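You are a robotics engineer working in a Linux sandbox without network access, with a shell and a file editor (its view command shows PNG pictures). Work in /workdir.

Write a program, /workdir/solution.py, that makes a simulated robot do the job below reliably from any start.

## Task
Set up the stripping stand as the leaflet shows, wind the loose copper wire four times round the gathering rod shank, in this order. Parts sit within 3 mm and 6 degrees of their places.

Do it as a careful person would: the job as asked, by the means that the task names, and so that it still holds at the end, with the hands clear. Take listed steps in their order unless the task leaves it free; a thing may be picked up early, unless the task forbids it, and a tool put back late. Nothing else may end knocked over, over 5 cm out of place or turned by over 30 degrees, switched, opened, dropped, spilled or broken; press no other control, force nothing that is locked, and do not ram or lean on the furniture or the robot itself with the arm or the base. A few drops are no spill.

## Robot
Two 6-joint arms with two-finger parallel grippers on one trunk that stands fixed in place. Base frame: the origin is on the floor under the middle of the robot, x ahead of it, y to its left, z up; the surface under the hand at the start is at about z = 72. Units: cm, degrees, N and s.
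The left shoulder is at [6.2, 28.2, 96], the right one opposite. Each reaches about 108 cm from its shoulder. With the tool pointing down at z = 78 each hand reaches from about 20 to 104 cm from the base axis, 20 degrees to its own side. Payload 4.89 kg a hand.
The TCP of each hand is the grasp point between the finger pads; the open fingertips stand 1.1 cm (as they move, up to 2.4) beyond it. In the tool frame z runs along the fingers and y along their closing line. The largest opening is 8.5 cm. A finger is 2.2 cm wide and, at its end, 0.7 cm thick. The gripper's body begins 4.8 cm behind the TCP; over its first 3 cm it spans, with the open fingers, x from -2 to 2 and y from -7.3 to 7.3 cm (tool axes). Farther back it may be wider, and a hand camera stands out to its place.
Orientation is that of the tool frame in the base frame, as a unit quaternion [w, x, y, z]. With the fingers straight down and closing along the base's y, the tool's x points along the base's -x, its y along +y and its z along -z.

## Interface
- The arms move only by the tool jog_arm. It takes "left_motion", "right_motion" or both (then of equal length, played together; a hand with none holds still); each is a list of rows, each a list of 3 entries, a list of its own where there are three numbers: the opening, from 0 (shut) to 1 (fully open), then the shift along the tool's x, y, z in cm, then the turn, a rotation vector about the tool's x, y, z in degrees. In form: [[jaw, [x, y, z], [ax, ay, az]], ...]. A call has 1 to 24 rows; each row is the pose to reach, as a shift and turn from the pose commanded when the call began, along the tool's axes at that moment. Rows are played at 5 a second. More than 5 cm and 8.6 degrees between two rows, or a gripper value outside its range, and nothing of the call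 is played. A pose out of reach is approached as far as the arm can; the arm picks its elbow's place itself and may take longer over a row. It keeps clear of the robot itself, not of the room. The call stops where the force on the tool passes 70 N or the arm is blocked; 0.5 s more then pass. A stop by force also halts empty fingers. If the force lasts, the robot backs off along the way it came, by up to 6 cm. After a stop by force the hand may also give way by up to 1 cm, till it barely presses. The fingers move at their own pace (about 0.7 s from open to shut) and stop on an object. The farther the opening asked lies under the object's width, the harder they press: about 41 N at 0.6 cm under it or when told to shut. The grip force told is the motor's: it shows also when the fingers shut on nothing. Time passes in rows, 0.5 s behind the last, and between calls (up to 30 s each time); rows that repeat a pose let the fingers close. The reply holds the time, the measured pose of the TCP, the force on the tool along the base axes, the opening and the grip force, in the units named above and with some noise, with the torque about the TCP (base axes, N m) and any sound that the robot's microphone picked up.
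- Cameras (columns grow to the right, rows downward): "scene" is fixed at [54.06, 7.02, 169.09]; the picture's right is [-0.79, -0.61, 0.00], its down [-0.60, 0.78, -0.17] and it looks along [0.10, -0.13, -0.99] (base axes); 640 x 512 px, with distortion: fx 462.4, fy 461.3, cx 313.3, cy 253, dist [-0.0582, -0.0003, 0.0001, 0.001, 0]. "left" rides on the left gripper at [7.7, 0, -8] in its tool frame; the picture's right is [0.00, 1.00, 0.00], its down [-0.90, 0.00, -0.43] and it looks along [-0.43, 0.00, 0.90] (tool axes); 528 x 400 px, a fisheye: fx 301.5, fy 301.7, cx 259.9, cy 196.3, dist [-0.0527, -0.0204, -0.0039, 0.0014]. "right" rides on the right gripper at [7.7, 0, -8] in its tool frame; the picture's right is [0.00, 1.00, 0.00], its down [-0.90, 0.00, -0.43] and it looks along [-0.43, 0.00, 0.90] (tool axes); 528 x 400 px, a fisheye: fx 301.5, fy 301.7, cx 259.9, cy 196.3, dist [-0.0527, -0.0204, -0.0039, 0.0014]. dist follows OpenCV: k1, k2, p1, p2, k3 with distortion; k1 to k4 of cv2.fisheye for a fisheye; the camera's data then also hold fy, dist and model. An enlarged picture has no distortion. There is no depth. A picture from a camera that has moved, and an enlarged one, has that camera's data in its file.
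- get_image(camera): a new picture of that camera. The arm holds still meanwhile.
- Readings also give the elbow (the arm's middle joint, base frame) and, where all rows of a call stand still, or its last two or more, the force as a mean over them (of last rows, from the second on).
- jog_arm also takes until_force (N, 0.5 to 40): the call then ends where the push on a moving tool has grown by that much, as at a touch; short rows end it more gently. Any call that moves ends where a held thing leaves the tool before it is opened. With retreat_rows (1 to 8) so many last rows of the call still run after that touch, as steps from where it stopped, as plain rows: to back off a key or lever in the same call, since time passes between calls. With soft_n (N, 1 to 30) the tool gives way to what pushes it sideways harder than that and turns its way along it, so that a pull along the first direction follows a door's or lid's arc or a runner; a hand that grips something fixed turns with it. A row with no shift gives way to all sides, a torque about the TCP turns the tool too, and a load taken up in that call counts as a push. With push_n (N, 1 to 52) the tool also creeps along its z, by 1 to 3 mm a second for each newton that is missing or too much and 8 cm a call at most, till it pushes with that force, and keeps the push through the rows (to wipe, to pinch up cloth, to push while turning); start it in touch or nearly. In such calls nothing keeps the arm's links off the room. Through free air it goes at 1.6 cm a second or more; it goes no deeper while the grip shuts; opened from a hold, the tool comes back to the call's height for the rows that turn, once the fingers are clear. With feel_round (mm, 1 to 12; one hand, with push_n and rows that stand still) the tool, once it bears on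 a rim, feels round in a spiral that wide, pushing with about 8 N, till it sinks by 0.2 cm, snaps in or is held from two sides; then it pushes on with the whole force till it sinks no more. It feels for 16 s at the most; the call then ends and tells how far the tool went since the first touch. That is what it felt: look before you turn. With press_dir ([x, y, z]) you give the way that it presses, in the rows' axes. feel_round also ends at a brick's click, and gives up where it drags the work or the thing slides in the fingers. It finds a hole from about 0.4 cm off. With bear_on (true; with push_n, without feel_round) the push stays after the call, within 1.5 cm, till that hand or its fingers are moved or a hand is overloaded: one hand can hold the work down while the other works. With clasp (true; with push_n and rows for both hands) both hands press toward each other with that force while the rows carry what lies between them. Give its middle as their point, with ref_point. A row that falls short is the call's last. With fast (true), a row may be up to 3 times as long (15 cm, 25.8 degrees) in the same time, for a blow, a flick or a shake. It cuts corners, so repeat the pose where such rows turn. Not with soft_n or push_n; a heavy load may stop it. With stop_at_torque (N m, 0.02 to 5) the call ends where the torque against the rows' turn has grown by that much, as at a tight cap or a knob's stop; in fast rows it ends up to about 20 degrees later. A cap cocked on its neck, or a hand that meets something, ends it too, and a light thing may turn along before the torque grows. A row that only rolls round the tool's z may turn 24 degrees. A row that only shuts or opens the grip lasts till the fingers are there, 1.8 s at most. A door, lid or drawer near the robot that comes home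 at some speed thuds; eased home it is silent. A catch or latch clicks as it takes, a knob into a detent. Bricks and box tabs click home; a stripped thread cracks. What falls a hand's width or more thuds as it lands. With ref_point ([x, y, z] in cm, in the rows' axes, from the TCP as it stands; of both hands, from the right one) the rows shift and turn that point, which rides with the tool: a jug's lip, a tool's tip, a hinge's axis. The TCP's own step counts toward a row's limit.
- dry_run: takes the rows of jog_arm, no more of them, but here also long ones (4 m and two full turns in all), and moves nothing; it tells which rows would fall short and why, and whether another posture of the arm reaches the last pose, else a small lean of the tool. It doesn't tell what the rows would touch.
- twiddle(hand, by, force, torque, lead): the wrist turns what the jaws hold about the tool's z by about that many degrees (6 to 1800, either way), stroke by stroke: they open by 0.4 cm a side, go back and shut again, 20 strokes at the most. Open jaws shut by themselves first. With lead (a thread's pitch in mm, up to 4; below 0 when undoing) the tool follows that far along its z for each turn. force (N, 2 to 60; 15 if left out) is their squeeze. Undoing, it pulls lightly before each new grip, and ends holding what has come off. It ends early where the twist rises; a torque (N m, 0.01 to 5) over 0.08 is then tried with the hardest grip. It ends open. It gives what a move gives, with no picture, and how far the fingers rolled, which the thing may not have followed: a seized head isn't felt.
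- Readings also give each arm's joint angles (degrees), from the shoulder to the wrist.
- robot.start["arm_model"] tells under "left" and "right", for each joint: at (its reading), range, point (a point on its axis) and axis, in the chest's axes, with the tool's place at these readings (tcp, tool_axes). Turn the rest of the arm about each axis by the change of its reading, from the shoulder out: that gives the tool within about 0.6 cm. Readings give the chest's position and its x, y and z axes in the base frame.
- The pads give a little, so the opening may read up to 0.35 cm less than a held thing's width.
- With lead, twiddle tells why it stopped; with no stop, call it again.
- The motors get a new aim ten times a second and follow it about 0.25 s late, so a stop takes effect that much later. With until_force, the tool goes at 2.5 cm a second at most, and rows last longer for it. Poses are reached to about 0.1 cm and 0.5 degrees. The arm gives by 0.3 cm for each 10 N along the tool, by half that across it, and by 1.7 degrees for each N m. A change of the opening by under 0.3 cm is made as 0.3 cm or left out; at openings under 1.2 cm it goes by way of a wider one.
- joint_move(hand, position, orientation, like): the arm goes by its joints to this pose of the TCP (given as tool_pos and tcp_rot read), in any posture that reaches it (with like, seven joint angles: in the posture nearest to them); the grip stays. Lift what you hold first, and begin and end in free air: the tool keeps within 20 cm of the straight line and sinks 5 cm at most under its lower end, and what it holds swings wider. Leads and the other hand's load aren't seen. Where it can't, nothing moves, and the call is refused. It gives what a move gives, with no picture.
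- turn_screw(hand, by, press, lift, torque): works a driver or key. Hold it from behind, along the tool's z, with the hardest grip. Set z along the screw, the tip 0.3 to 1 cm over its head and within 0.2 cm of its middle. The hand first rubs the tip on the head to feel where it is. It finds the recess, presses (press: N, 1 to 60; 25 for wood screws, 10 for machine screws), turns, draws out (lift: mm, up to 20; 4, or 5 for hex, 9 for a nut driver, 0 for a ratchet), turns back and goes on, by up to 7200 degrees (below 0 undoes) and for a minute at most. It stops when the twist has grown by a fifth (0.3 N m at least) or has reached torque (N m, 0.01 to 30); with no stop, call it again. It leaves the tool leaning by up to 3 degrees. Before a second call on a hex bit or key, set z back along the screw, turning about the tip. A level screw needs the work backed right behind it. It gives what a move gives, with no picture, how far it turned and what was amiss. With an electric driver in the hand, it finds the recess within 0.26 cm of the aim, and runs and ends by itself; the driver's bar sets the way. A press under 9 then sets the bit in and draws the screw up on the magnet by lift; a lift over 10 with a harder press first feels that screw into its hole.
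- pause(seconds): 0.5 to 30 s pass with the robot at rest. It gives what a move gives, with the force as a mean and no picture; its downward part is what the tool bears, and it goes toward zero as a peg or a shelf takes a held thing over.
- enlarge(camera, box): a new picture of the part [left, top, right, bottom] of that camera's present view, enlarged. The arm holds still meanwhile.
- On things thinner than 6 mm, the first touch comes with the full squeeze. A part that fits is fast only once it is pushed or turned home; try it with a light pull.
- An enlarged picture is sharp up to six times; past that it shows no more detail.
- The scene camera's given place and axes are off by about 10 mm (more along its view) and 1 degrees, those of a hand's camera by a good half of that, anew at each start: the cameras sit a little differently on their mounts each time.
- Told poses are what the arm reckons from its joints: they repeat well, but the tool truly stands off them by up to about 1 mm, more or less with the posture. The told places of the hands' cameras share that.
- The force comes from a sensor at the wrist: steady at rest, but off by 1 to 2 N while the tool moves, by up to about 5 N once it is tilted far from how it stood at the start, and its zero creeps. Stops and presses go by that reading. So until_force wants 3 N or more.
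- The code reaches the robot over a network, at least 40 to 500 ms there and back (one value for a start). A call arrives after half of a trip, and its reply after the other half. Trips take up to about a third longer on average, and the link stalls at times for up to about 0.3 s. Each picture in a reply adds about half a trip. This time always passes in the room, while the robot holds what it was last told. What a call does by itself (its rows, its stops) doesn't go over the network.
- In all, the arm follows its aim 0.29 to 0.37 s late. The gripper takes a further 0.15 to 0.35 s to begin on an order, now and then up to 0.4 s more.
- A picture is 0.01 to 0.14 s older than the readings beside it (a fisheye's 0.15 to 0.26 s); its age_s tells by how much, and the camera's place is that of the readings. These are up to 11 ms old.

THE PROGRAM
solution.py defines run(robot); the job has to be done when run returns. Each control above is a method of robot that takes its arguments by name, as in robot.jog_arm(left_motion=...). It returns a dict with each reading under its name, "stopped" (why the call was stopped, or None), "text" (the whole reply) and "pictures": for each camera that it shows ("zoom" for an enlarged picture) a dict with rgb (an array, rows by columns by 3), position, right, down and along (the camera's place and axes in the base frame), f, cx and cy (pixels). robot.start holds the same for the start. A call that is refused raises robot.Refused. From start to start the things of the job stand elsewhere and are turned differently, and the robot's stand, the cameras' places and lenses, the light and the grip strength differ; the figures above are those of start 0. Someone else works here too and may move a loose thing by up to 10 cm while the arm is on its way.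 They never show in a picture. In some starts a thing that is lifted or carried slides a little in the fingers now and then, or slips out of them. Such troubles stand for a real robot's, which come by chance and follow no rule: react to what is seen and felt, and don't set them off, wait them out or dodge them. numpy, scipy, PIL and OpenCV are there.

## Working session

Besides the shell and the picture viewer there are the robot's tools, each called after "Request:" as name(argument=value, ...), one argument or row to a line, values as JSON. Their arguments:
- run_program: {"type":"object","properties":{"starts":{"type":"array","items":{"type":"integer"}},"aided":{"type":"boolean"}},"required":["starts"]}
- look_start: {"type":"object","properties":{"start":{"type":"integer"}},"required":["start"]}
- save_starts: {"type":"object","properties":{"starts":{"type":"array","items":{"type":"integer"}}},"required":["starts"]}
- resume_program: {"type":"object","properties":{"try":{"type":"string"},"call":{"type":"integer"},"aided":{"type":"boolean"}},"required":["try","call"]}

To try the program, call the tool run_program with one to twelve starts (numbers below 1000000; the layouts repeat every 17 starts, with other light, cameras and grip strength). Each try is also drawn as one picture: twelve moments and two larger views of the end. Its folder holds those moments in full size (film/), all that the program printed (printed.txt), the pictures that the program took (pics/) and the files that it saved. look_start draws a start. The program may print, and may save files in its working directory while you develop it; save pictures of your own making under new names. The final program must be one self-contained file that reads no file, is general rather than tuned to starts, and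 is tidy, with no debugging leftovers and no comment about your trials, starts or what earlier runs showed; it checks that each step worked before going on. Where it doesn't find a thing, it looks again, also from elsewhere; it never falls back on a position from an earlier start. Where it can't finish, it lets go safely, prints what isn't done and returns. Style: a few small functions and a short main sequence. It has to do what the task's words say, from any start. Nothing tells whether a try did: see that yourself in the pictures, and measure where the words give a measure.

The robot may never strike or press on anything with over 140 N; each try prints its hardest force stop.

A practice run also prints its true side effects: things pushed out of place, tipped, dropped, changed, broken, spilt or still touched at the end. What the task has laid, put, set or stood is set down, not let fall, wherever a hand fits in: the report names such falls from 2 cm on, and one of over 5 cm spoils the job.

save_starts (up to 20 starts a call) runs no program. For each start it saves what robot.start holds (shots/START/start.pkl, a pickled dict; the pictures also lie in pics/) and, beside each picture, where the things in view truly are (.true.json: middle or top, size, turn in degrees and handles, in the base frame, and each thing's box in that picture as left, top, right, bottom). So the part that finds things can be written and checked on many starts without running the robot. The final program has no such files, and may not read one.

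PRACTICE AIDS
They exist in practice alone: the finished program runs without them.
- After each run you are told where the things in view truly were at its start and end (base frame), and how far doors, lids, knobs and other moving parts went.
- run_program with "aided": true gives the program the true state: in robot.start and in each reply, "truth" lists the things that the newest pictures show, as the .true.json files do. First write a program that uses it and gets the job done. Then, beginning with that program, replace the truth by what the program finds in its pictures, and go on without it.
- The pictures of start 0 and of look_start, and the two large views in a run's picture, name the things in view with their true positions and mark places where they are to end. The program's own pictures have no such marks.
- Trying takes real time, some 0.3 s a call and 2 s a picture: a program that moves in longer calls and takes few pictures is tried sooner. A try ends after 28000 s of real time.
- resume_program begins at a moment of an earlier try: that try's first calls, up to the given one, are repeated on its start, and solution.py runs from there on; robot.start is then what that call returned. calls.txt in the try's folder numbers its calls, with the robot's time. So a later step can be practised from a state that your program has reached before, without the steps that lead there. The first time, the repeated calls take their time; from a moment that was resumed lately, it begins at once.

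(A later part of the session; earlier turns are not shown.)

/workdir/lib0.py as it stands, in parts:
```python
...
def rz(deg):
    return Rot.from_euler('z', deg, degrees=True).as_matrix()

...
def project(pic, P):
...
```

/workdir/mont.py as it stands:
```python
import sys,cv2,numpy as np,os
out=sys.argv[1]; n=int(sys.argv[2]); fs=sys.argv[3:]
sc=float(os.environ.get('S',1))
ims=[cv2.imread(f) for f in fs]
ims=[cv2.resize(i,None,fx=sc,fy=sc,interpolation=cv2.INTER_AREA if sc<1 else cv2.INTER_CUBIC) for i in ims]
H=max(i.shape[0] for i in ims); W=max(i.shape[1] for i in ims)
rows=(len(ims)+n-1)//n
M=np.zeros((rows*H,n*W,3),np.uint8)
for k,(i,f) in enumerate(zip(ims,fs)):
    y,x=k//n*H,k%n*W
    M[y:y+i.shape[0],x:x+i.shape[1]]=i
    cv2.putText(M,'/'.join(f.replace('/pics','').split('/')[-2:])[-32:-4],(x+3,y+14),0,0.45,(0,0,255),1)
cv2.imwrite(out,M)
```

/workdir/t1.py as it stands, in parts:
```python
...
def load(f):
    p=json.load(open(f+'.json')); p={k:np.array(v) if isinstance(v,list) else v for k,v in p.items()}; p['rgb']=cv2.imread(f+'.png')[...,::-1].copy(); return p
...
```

View /workdir/tmp/a.png

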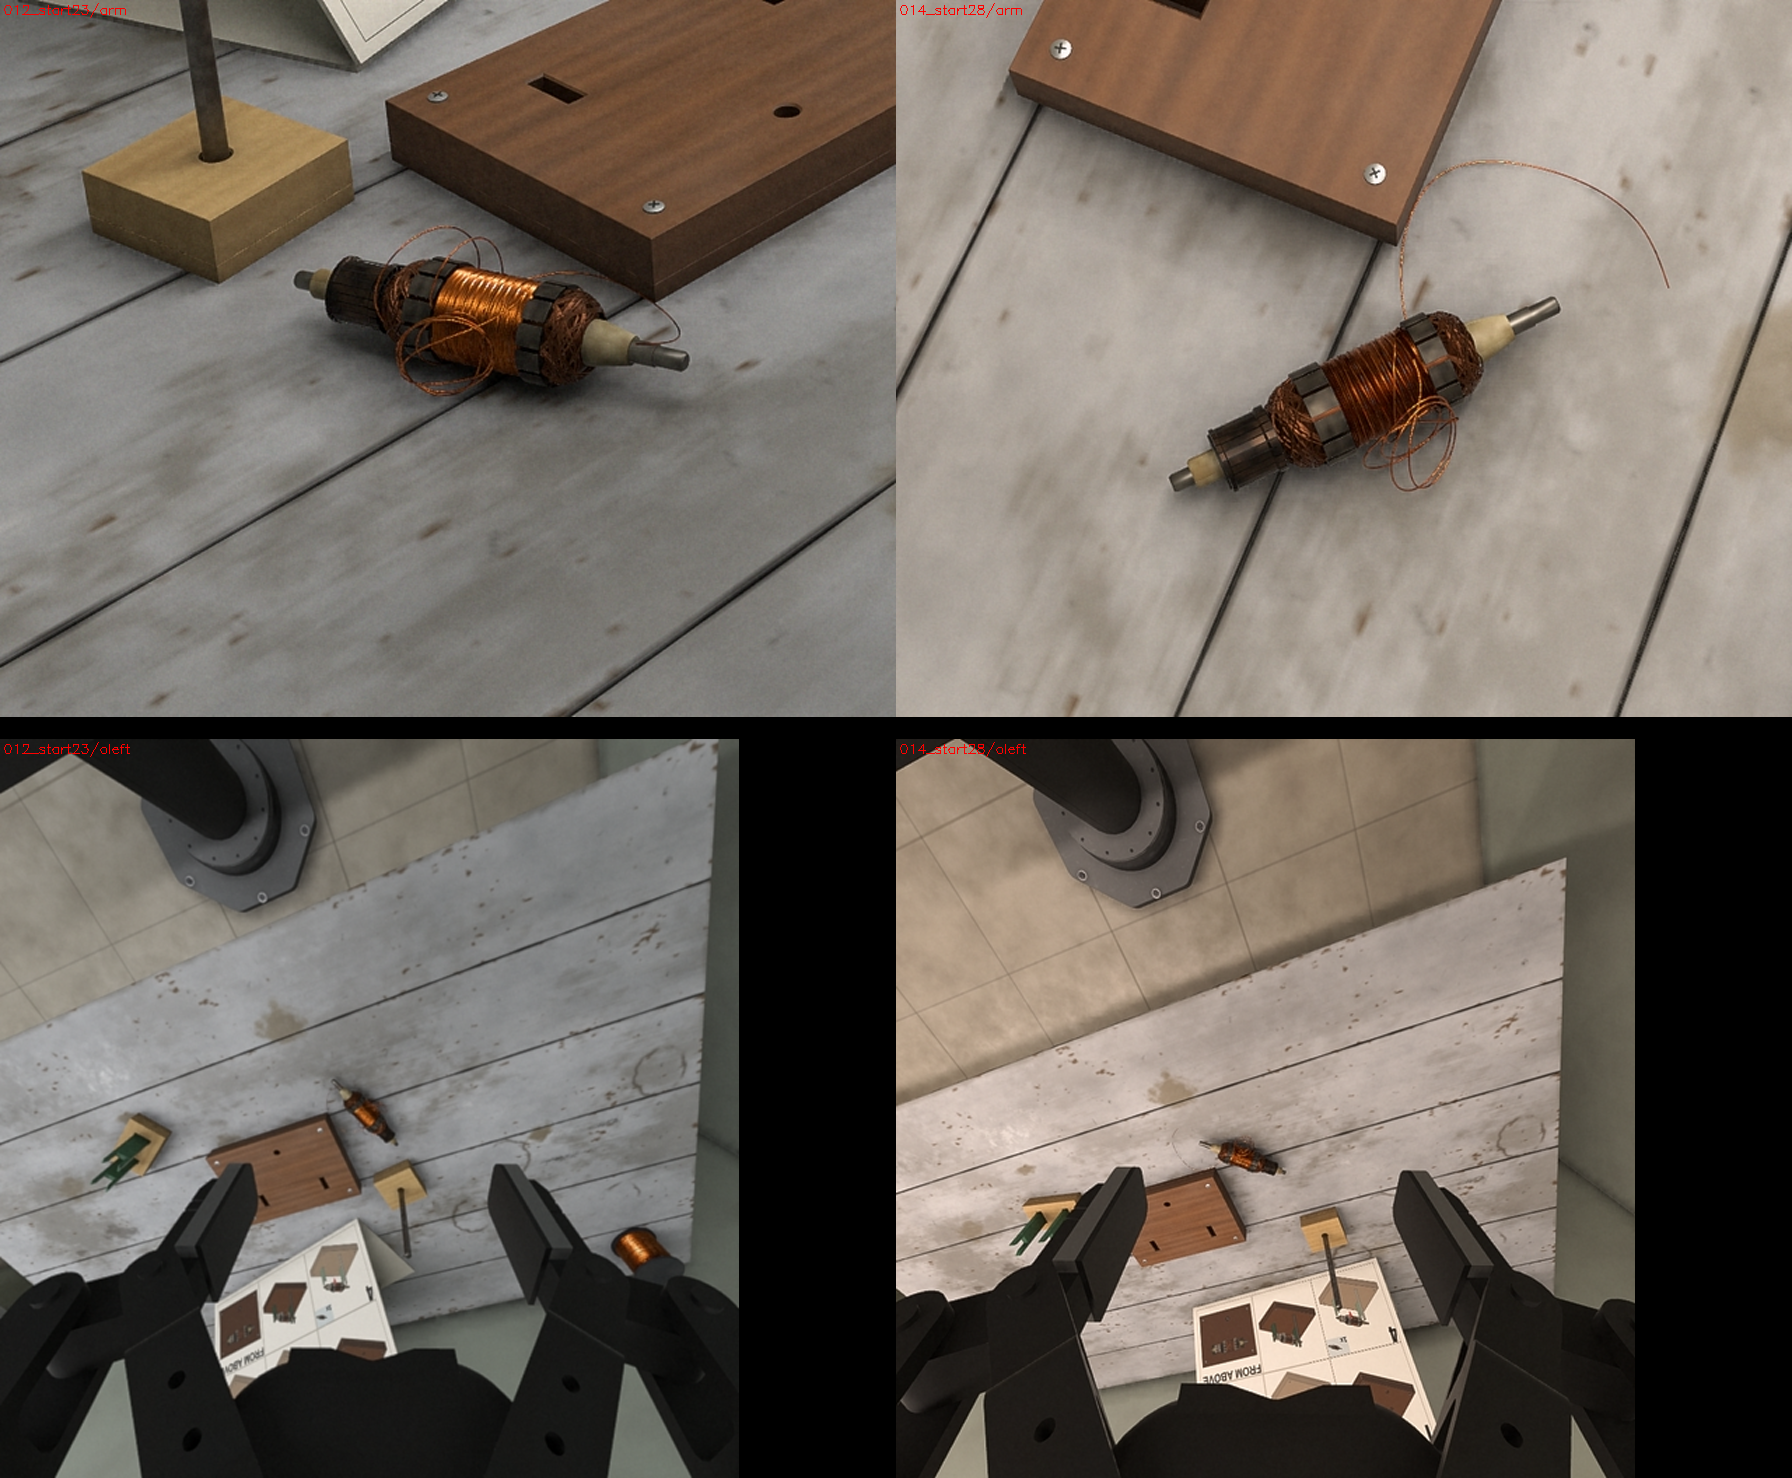

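```bash
cd /workdir
ls runs/005_start12 runs/006_start29 runs/006_start46 runs/007_start29 runs/004_start12 | tr '\n' ' '; python3 -c "
import json
d=json.load(open('shots/0/pics/000_scene.true.json'))
print(d if not isinstance(d,list) else [(t['name'],list(t.keys())) for t in d])"; ls shots/0/pics
```

```text
runs/004_start12: calls.txt film film.png pics printed.txt r0.pkl r0.png r0z.pkl r0z.png r1z.pkl r1z.png r2z.pkl r2z.png r3.pkl r3.png r3z.pkl r3z.png r4z.pkl r4z.png rclosed.pkl rclosed.png rclosedz.pkl rclosedz.png solution.py  runs/005_start12: aa.pkl aa.png calls.txt f0a.pkl f0a.png f0b.pkl f0b.png f0c.pkl f0c.png f1a.pkl f1a.png f1b.pkl f1b.png f1c.pkl f1c.png film film.png pics printed.txt ra.pkl ra.png rb.pkl rb.png rc.pkl rc.png sa.pkl sa.png solution.py  runs/006_start29: a1.pkl a1.png a2.pkl a2.png a3.pkl a3.png a4.pkl a4.png a5.pkl a5.png calls.txt film film.png pics printed.txt solution.py  runs/006_start46: a1.pkl a1.png a2.pkl a2.png a3.pkl a3.png a4.pkl a4.png a5.pkl a5.png calls.txt film film.png pics printed.txt solution.py  runs/007_start29: calls.txt film film.png pics printed.txt scene.pkl scene.png solution.py w0.pkl w0.png w1.pkl w1.png w2.pkl w2.png w3.pkl w3.png w4.pkl w4.png ws.pkl ws.png wz0.pkl wz0.png wz1.pkl wz1.png wz2.pkl wz2.png wz3.pkl wz3.png wz4.pkl wz4.png {'time_s': 0.0, 'things': [{'name': 'stand fork', 'centre': [70.8, -25.5, 77.2], 'size': [0.8, 2.6, 8.4], 'yaw': -56.0, 'tilt': 0, 'foot_top_z': [73.0, 81.4], 'box': [339, 141, 354, 159]}, {'name': 'stand fork', 'centre': [73.6, -29.6, 77.2], 'size': [0.8, 2.6, 8.4], 'yaw': -56.0, 'tilt': 0, 'foot_top_z': [73.0, 81.4], 'box': [340, 118, 356, 137]}, {'name': 'gathering rod', 'centre': [86.5, 11.1, 80.5], 'size': [1.0, 1.0, 15.5], 'yaw': -105.0, 'tilt': 0, 'foot_top_z': [72.8, 88.3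], 'box': [152, 228, 180, 247]}, {'name': 'scorched armature', 'centre': [70.3, 22.6, 73.8], 'size': [15.5, 3.6, 3.6], 'yaw': -63.0, 'tilt': 0, 'foot_top_z': [72.0, 75.6], 'box': [189, 299, 214, 376]}, {'name': 'loose copper wire', 'centre': [68.3, 22.3, 73.4], 'corners': [[71.1, 24.9, 73.5], [60.3, 26.0, 73.9], [60.4, 18.6, 72.0], [66.1, 17.8, 72.1]], 'top_z': 75.5, 'box': [191, 331, 253, 382]}, {'name': 'gathering rod shank', 'top': [86.5, 11.1, 80.5], 'size': [11.4, 1.0], 'yaw': 180.0}, {'name': 'slotted block', 'centre': [72.2, -27.6, 73.1], 'size': [10.0, 6.0, 2.2], 'yaw': -56.0, 'tilt': 0, 'foot_top_z': [72.0, 74.2], 'box': [330, 123, 362, 172]}, {'name': 'rod block', 'centre': [86.5, 11.1, 73.4], 'size': [7.0, 7.0, 2.8], 'yaw': -105.0, 'tilt': 0, 'foot_top_z': [72.0, 74.8], 'box': [153, 221, 203, 269]}]}
000_left.json
000_left.png
000_left.true.json
000_right.json
000_right.png
000_right.true.json
000_scene.json
000_scene.png
000_scene.true.json
```

View /workdir/start0/pics/000_scene.png

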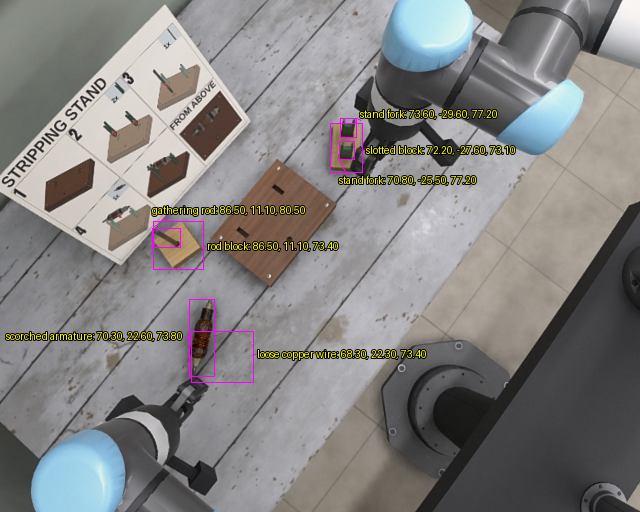

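```bash
cd /workdir && ls runs/002_start12 runs/003_start12 | tr '\n' ' '; S=0.45 python3 mont.py tmp/a.png 5 runs/002_start12/*.png runs/003_start12/*.png
```

```text
runs/002_start12: arm.png base.png calls.txt film film.png forks.png larm.png leaf.png leaf23.png leaf4.png leaf5.png leaf6.png pics printed.txt rod.png solution.py  runs/003_start12: calls.txt film film.png pics printed.txt r0.pkl r0.png r0z.pkl r0z.png solution.py 
```

View /workdir/tmp/a.png

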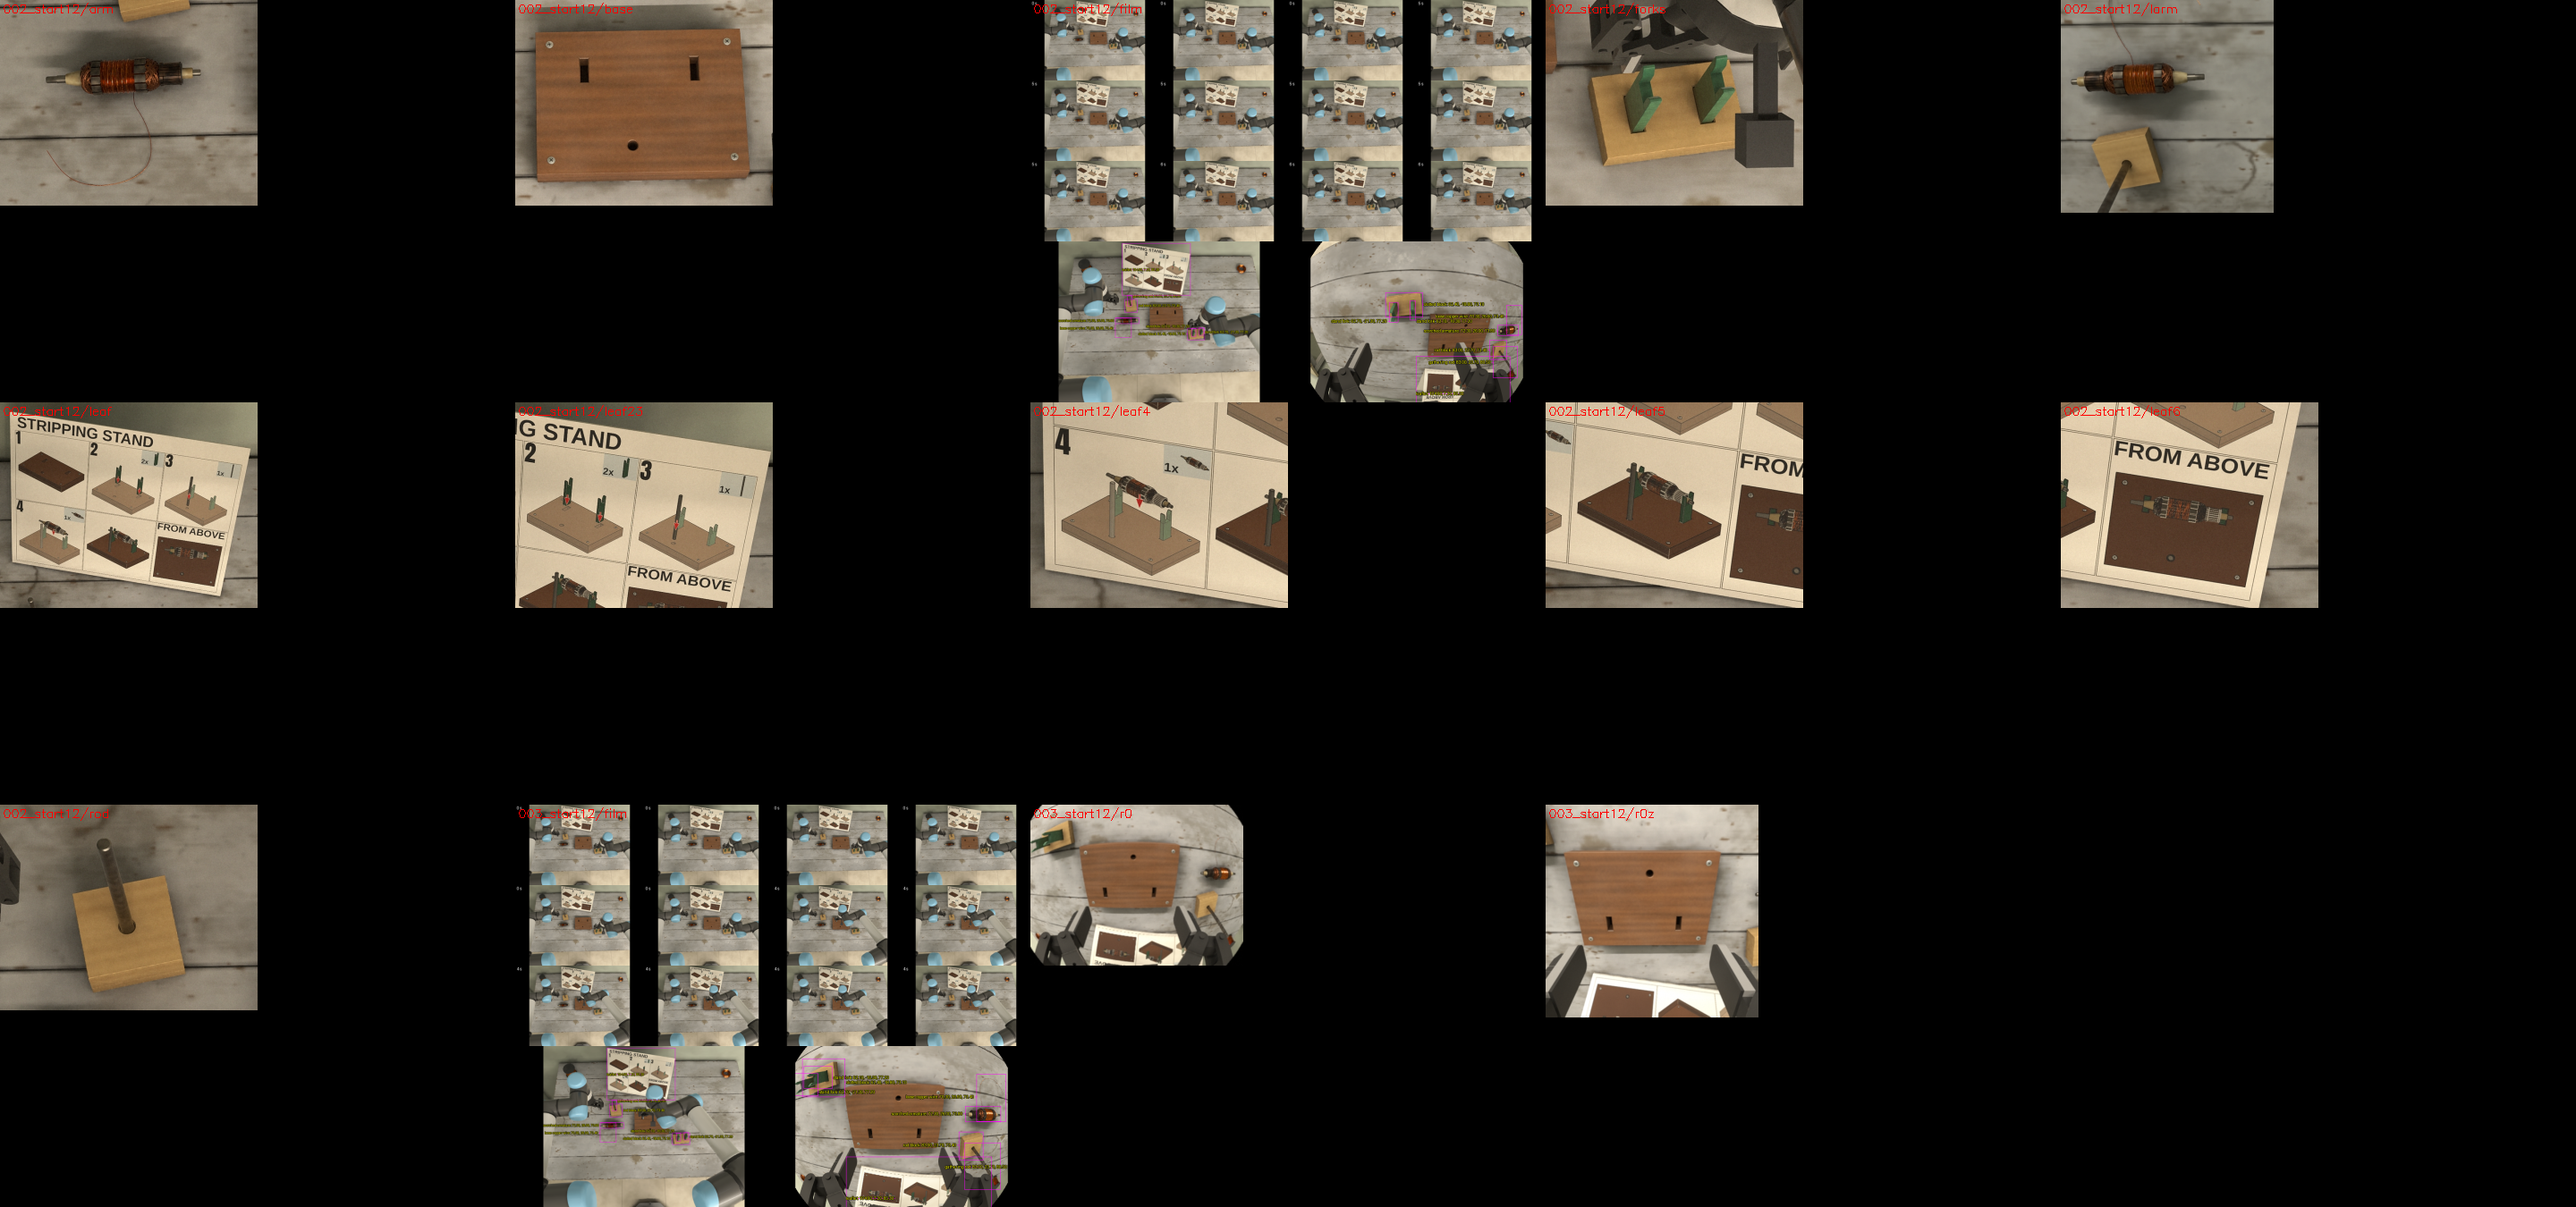

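```bash
cd /workdir && cat > t3.py <<'E'
import cv2,numpy as np
im=cv2.imread('runs/002_start12/leaf6.png'); g=im.astype(float)
guess=np.array([[2125-2061,482-403],[2276-2061,500-403],[2114-2061,557-403],[2251-2061,579-403]])/(0.45*2576/2880)
pts=[]
for u,v in guess:
    u,v=int(u),int(v); w=g[v-9:v+10,u-9:u+10,1]; w=np.clip(w-np.median(w)-8,0,None)
    yy,xx=np.mgrid[-9:10,-9:10]; pts.append([u+(w*xx).sum()/w.sum(),v+(w*yy).sum()/w.sum()])
print(pts)
k=70; dst=np.array([[-9.5,-6.5],[9.5,-6.5],[-9.5,6.5],[9.5,6.5]])*k+[12*k,9*k]
H=cv2.getPerspectiveTransform(np.float32(pts),np.float32(dst))
o=cv2.warpPerspective(im,H,(24*k,18*k),flags=cv2.INTER_CUBIC)
o=np.clip(o*1.9,0,255).astype(np.uint8)
for y in range(-10,11):
    cv2.line(o,((12+y)*k,int(2.6*k)),((12+y)*k,int(3.2*k)),(0,255,255),1); cv2.putText(o,str(-y),((12+y)*k-8,int(2.5*k)),0,.6,(0,255,255))
cv2.imwrite('tmp/a.png',o[k:int(16*k)])
E
python3 t3.py
```

```text
[[np.float64(158.99853433835847), np.float64(199.07935510887773)], [np.float64(nan), np.float64(nan)], [np.float64(133.61945355191256), np.float64(385.17333333333335)], [np.float64(467.84507042253523), np.float64(437.7323943661972)]]/workdir/t3.py:7: RuntimeWarning: invalid value encountered in scalar divide
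  yy,xx=np.mgrid[-9:10,-9:10]; pts.append([u+(w*xx).sum()/w.sum(),v+(w*yy).sum()/w.sum()])
```

View /workdir/tmp/a.png

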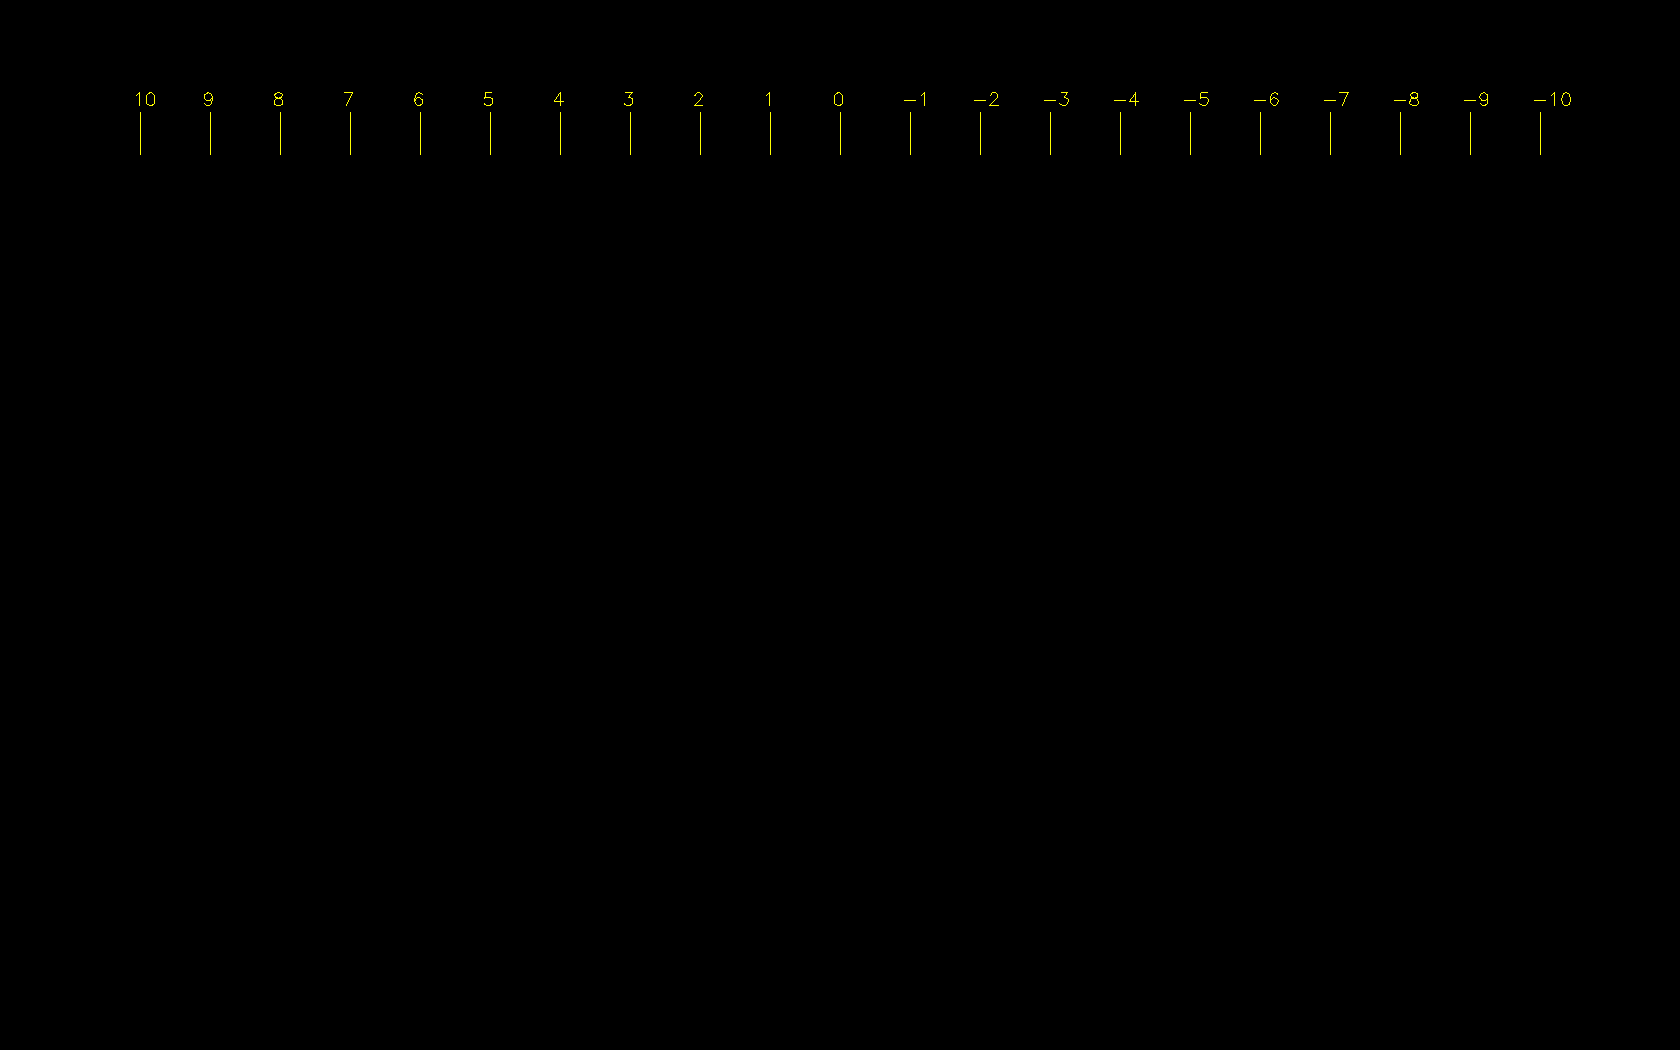

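```bash
cd /workdir && sed -i 's/2276-2061,500-403/2264-2061,503-403/' t3.py && python3 - <<'E'
import re
s=open('/workdir/t3.py').read()
s=s.replace("u,v=int(u),int(v); w=","u,v=int(u),int(v); b=cv2.GaussianBlur(g[v-14:v+15,u-14:u+15,1],(0,0),2.5); dv,du=np.unravel_index(b.argmax(),b.shape); u+=du-14; v+=dv-14; w=")
s=s.replace("o[k:int(16*k)]","o[2*k:int(16*k)]")
open('/workdir/t3.py','w').write(s)
E
python3 t3.py
```

```text
[[np.float64(158.99957191780823), np.float64(199.0830479452055)], [np.float64(505.59615384615387), np.float64(264.1923076923077)], [np.float64(133.6188030370701), np.float64(385.1768646717284)], [np.float64(466.99305555555554), np.float64(448.8333333333333)]]
```

View /workdir/tmp/a.png

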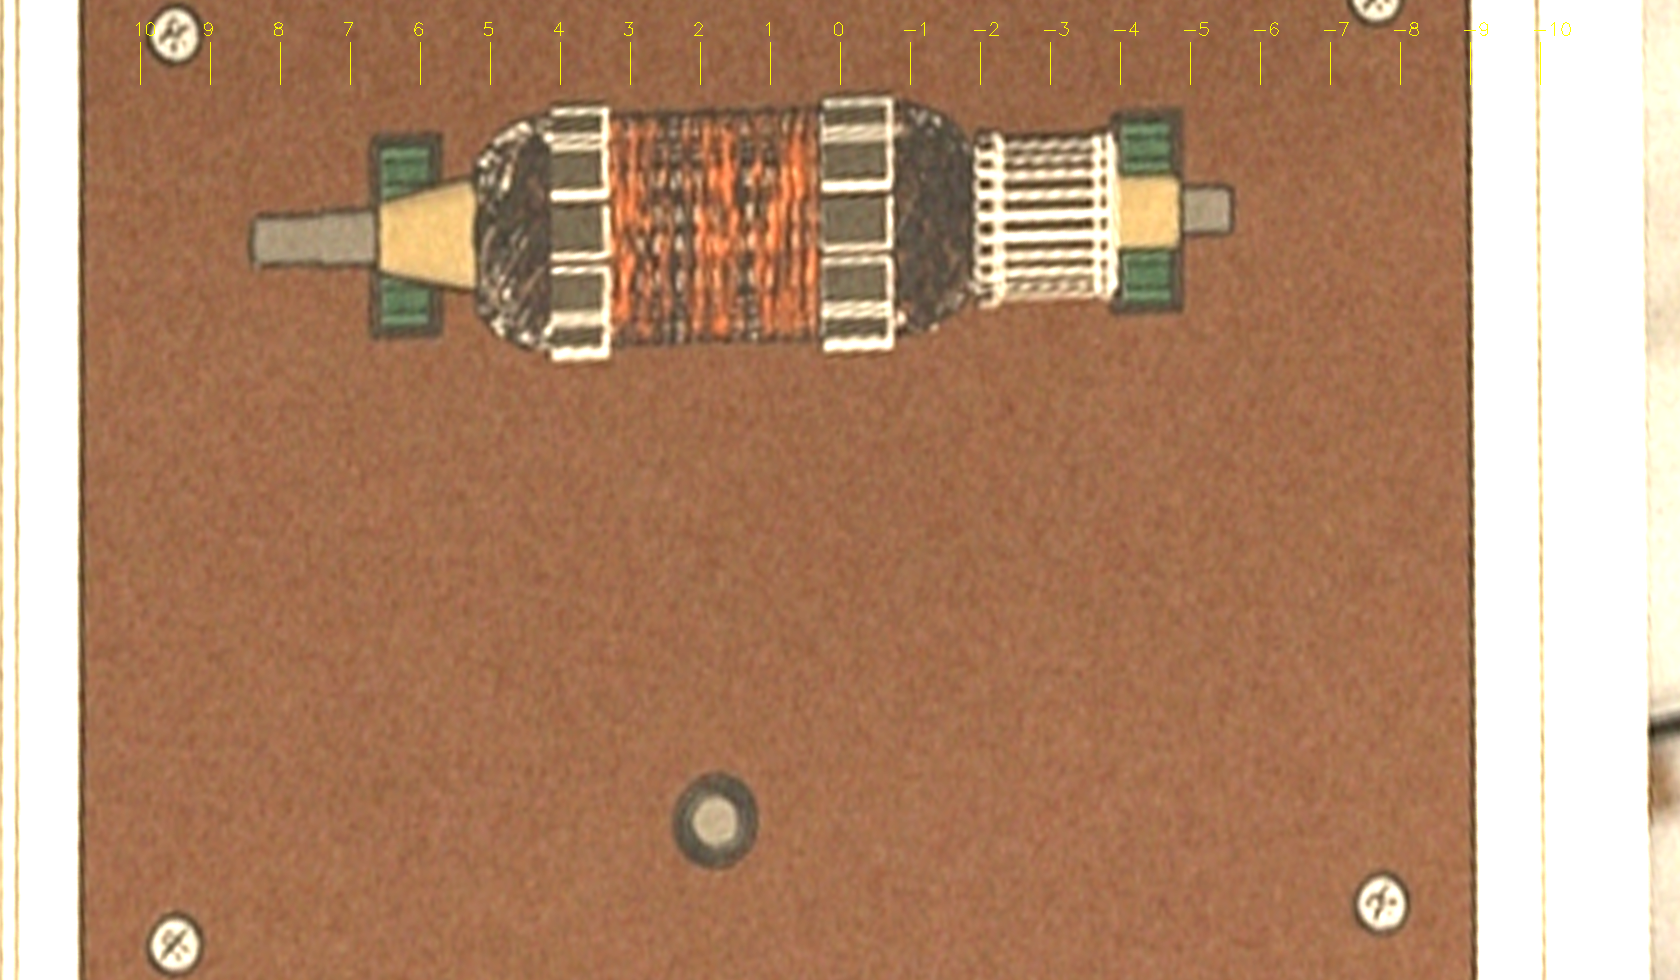

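```bash
cd /workdir && cat > t4.py <<'E'
from lib0 import *
import glob,collections
out=collections.defaultdict(list)
for d in sorted(glob.glob('runs/012_*')+glob.glob('runs/014_*')):
    tr=[]
    s=int(d.split('start')[1])%17
    import json
    for f in glob.glob(f'shots/{s}/pics/*.true.json'):
        for t in json.load(open(f))['things']:
            if not any(t['name']==u['name'] and t.get('centre')==u.get('centre') for u in tr): tr.append(t)
    for n in ('oleft','oright','os'):
        p=pickle.load(open(f'{d}/{n}.pkl','rb'))
        im=np.log(cv2.GaussianBlur(p['rgb'],(0,0),.7).astype(float)+6)
        def at(P):
            uv=project(p,np.array(P,float)).round().astype(int)
            ok=(uv>=0).all(1)&(uv[:,0]<im.shape[1])&(uv[:,1]<im.shape[0]); uv=uv[ok]
            return im[uv[:,1],uv[:,0]]
        G=np.stack(np.meshgrid(np.arange(45,66.),np.arange(-30,30.),[72.]),-1).reshape(-1,3)
        w=np.median(at(G),0)
        if n=='oleft': print(s,np.exp(w).round(),end='; ')
        f=lambda c:np.stack([c[:,0]-c[:,1],c[:,2]-c[:,1],c.mean(1)],1)
        out['table'].append(np.percentile(f(at(G)-w),[2,98],axis=0).ravel()[[0,1,2]])
        for t in tr:
            if 'centre' not in t or 'wire' in t['name']: continue
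            c=np.array(t['centre']); R=rz(t['yaw'])
            if 'fork' in t['name']: P=[c+[0,0,z] for z in(-1,0,1)];k='fork'
            elif 'block' in t['name']: P=[c+R@[a,b,1.2] for a in(-2,2,4) for b in(-2,2)];k='block'
            elif 'rod' in t['name']:
                P=np.array([c+[0,0,z] for z in(-2,0,2,4)]);k='rod'
                best=[at(P+[0,dy,0]) for dy in np.arange(-1,1,.2)]; best=[b for b in best if len(b)]
                if best: out[k].append(np.median(f(min(best,key=lambda b:b.mean())-w),0))
                continue
            else:
                for k,s0 in(('band',-.5),('comm',4.6),('cone',-4.9),('iron',-2.8)):
                    v=at([c+R@[s0,b,0] for b in(-.3,0,.3)])
                    if len(v): out[k].append(np.median(f(v-w),0))
                continue
            v=at(P)
            if len(v): out[k].append(np.median(f(v-w),0))
        v=f(at(np.stack(np.meshgrid(np.arange(66,84.),np.arange(-6,6.),[74.8]),-1).reshape(-1,3))-w); v=v[(v[:,0]>.2)]
        if len(v): out['board'].append(np.median(v,0))
print()
for k,v in out.items(): print(k,len(v),*[np.percentile(v,q,axis=0).round(2) for q in(12,50,88)])
E
python3 t4.py
```

```text
0 [164. 154. 144.]; 1 [171. 165. 157.]; 2 [192. 184. 175.]; 3 [206. 211. 212.]; 4 [165. 165. 166.]; 5 [149. 140. 135.]; 6 [152. 151. 150.]; 7 [196. 193. 187.]; 8 [143. 150. 150.]; 9 [180. 182. 183.]; 10 [194. 174. 157.]; 11 [191. 174. 164.]; 13 [198. 194. 185.]; 14 [173. 177. 183.]; 15 [197. 193. 189.]; 16 [206. 200. 190.]; 12 [184. 179. 174.]; 
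table 51 [-0.02 -0.32 -1.05] [-0.02 -0.11 -0.63] [-0.01 -0.07 -0.28]
fork 102 [-0.28 -0.35 -1.3 ] [-0.08 -0.29 -0.84] [ 0.11 -0.06 -0.27]
rod 51 [ 0.   -0.28 -1.11] [ 0.06 -0.09 -0.94] [ 0.17 -0.04 -0.29]
band 63 [ 0.02 -0.95 -1.54] [ 0.51 -0.48 -1.11] [ 0.73 -0.03 -0.18]
comm 63 [ 0.01 -0.2  -1.51] [ 0.12 -0.09 -1.03] [ 0.18 -0.02  0.26]
cone 63 [-0.   -0.26 -1.14] [ 0.06 -0.13 -0.36] [ 0.26 -0.01  0.3 ]
iron 63 [ 0.01 -0.81 -1.44] [ 0.21 -0.18 -0.89] [ 0.59 -0.03 -0.03]
block 90 [-0.   -0.36 -0.93] [ 0.15 -0.32 -0.23] [ 0.17 -0.03 -0.12]
board 51 [ 0.27 -0.3  -0.6 ] [ 0.3  -0.28 -0.55] [ 0.32 -0.23 -0.45]
```

```bash
cd /workdir && S=0.62 python3 mont.py tmp/a.png 5 runs/005_start12/{f0a,f0b,f0c,ra,rb,rc,aa,sa}.png runs/006_start29/a{1,2,3,4,5}.png runs/006_start46/a{2,3}.png
```

```text
(no output)
```

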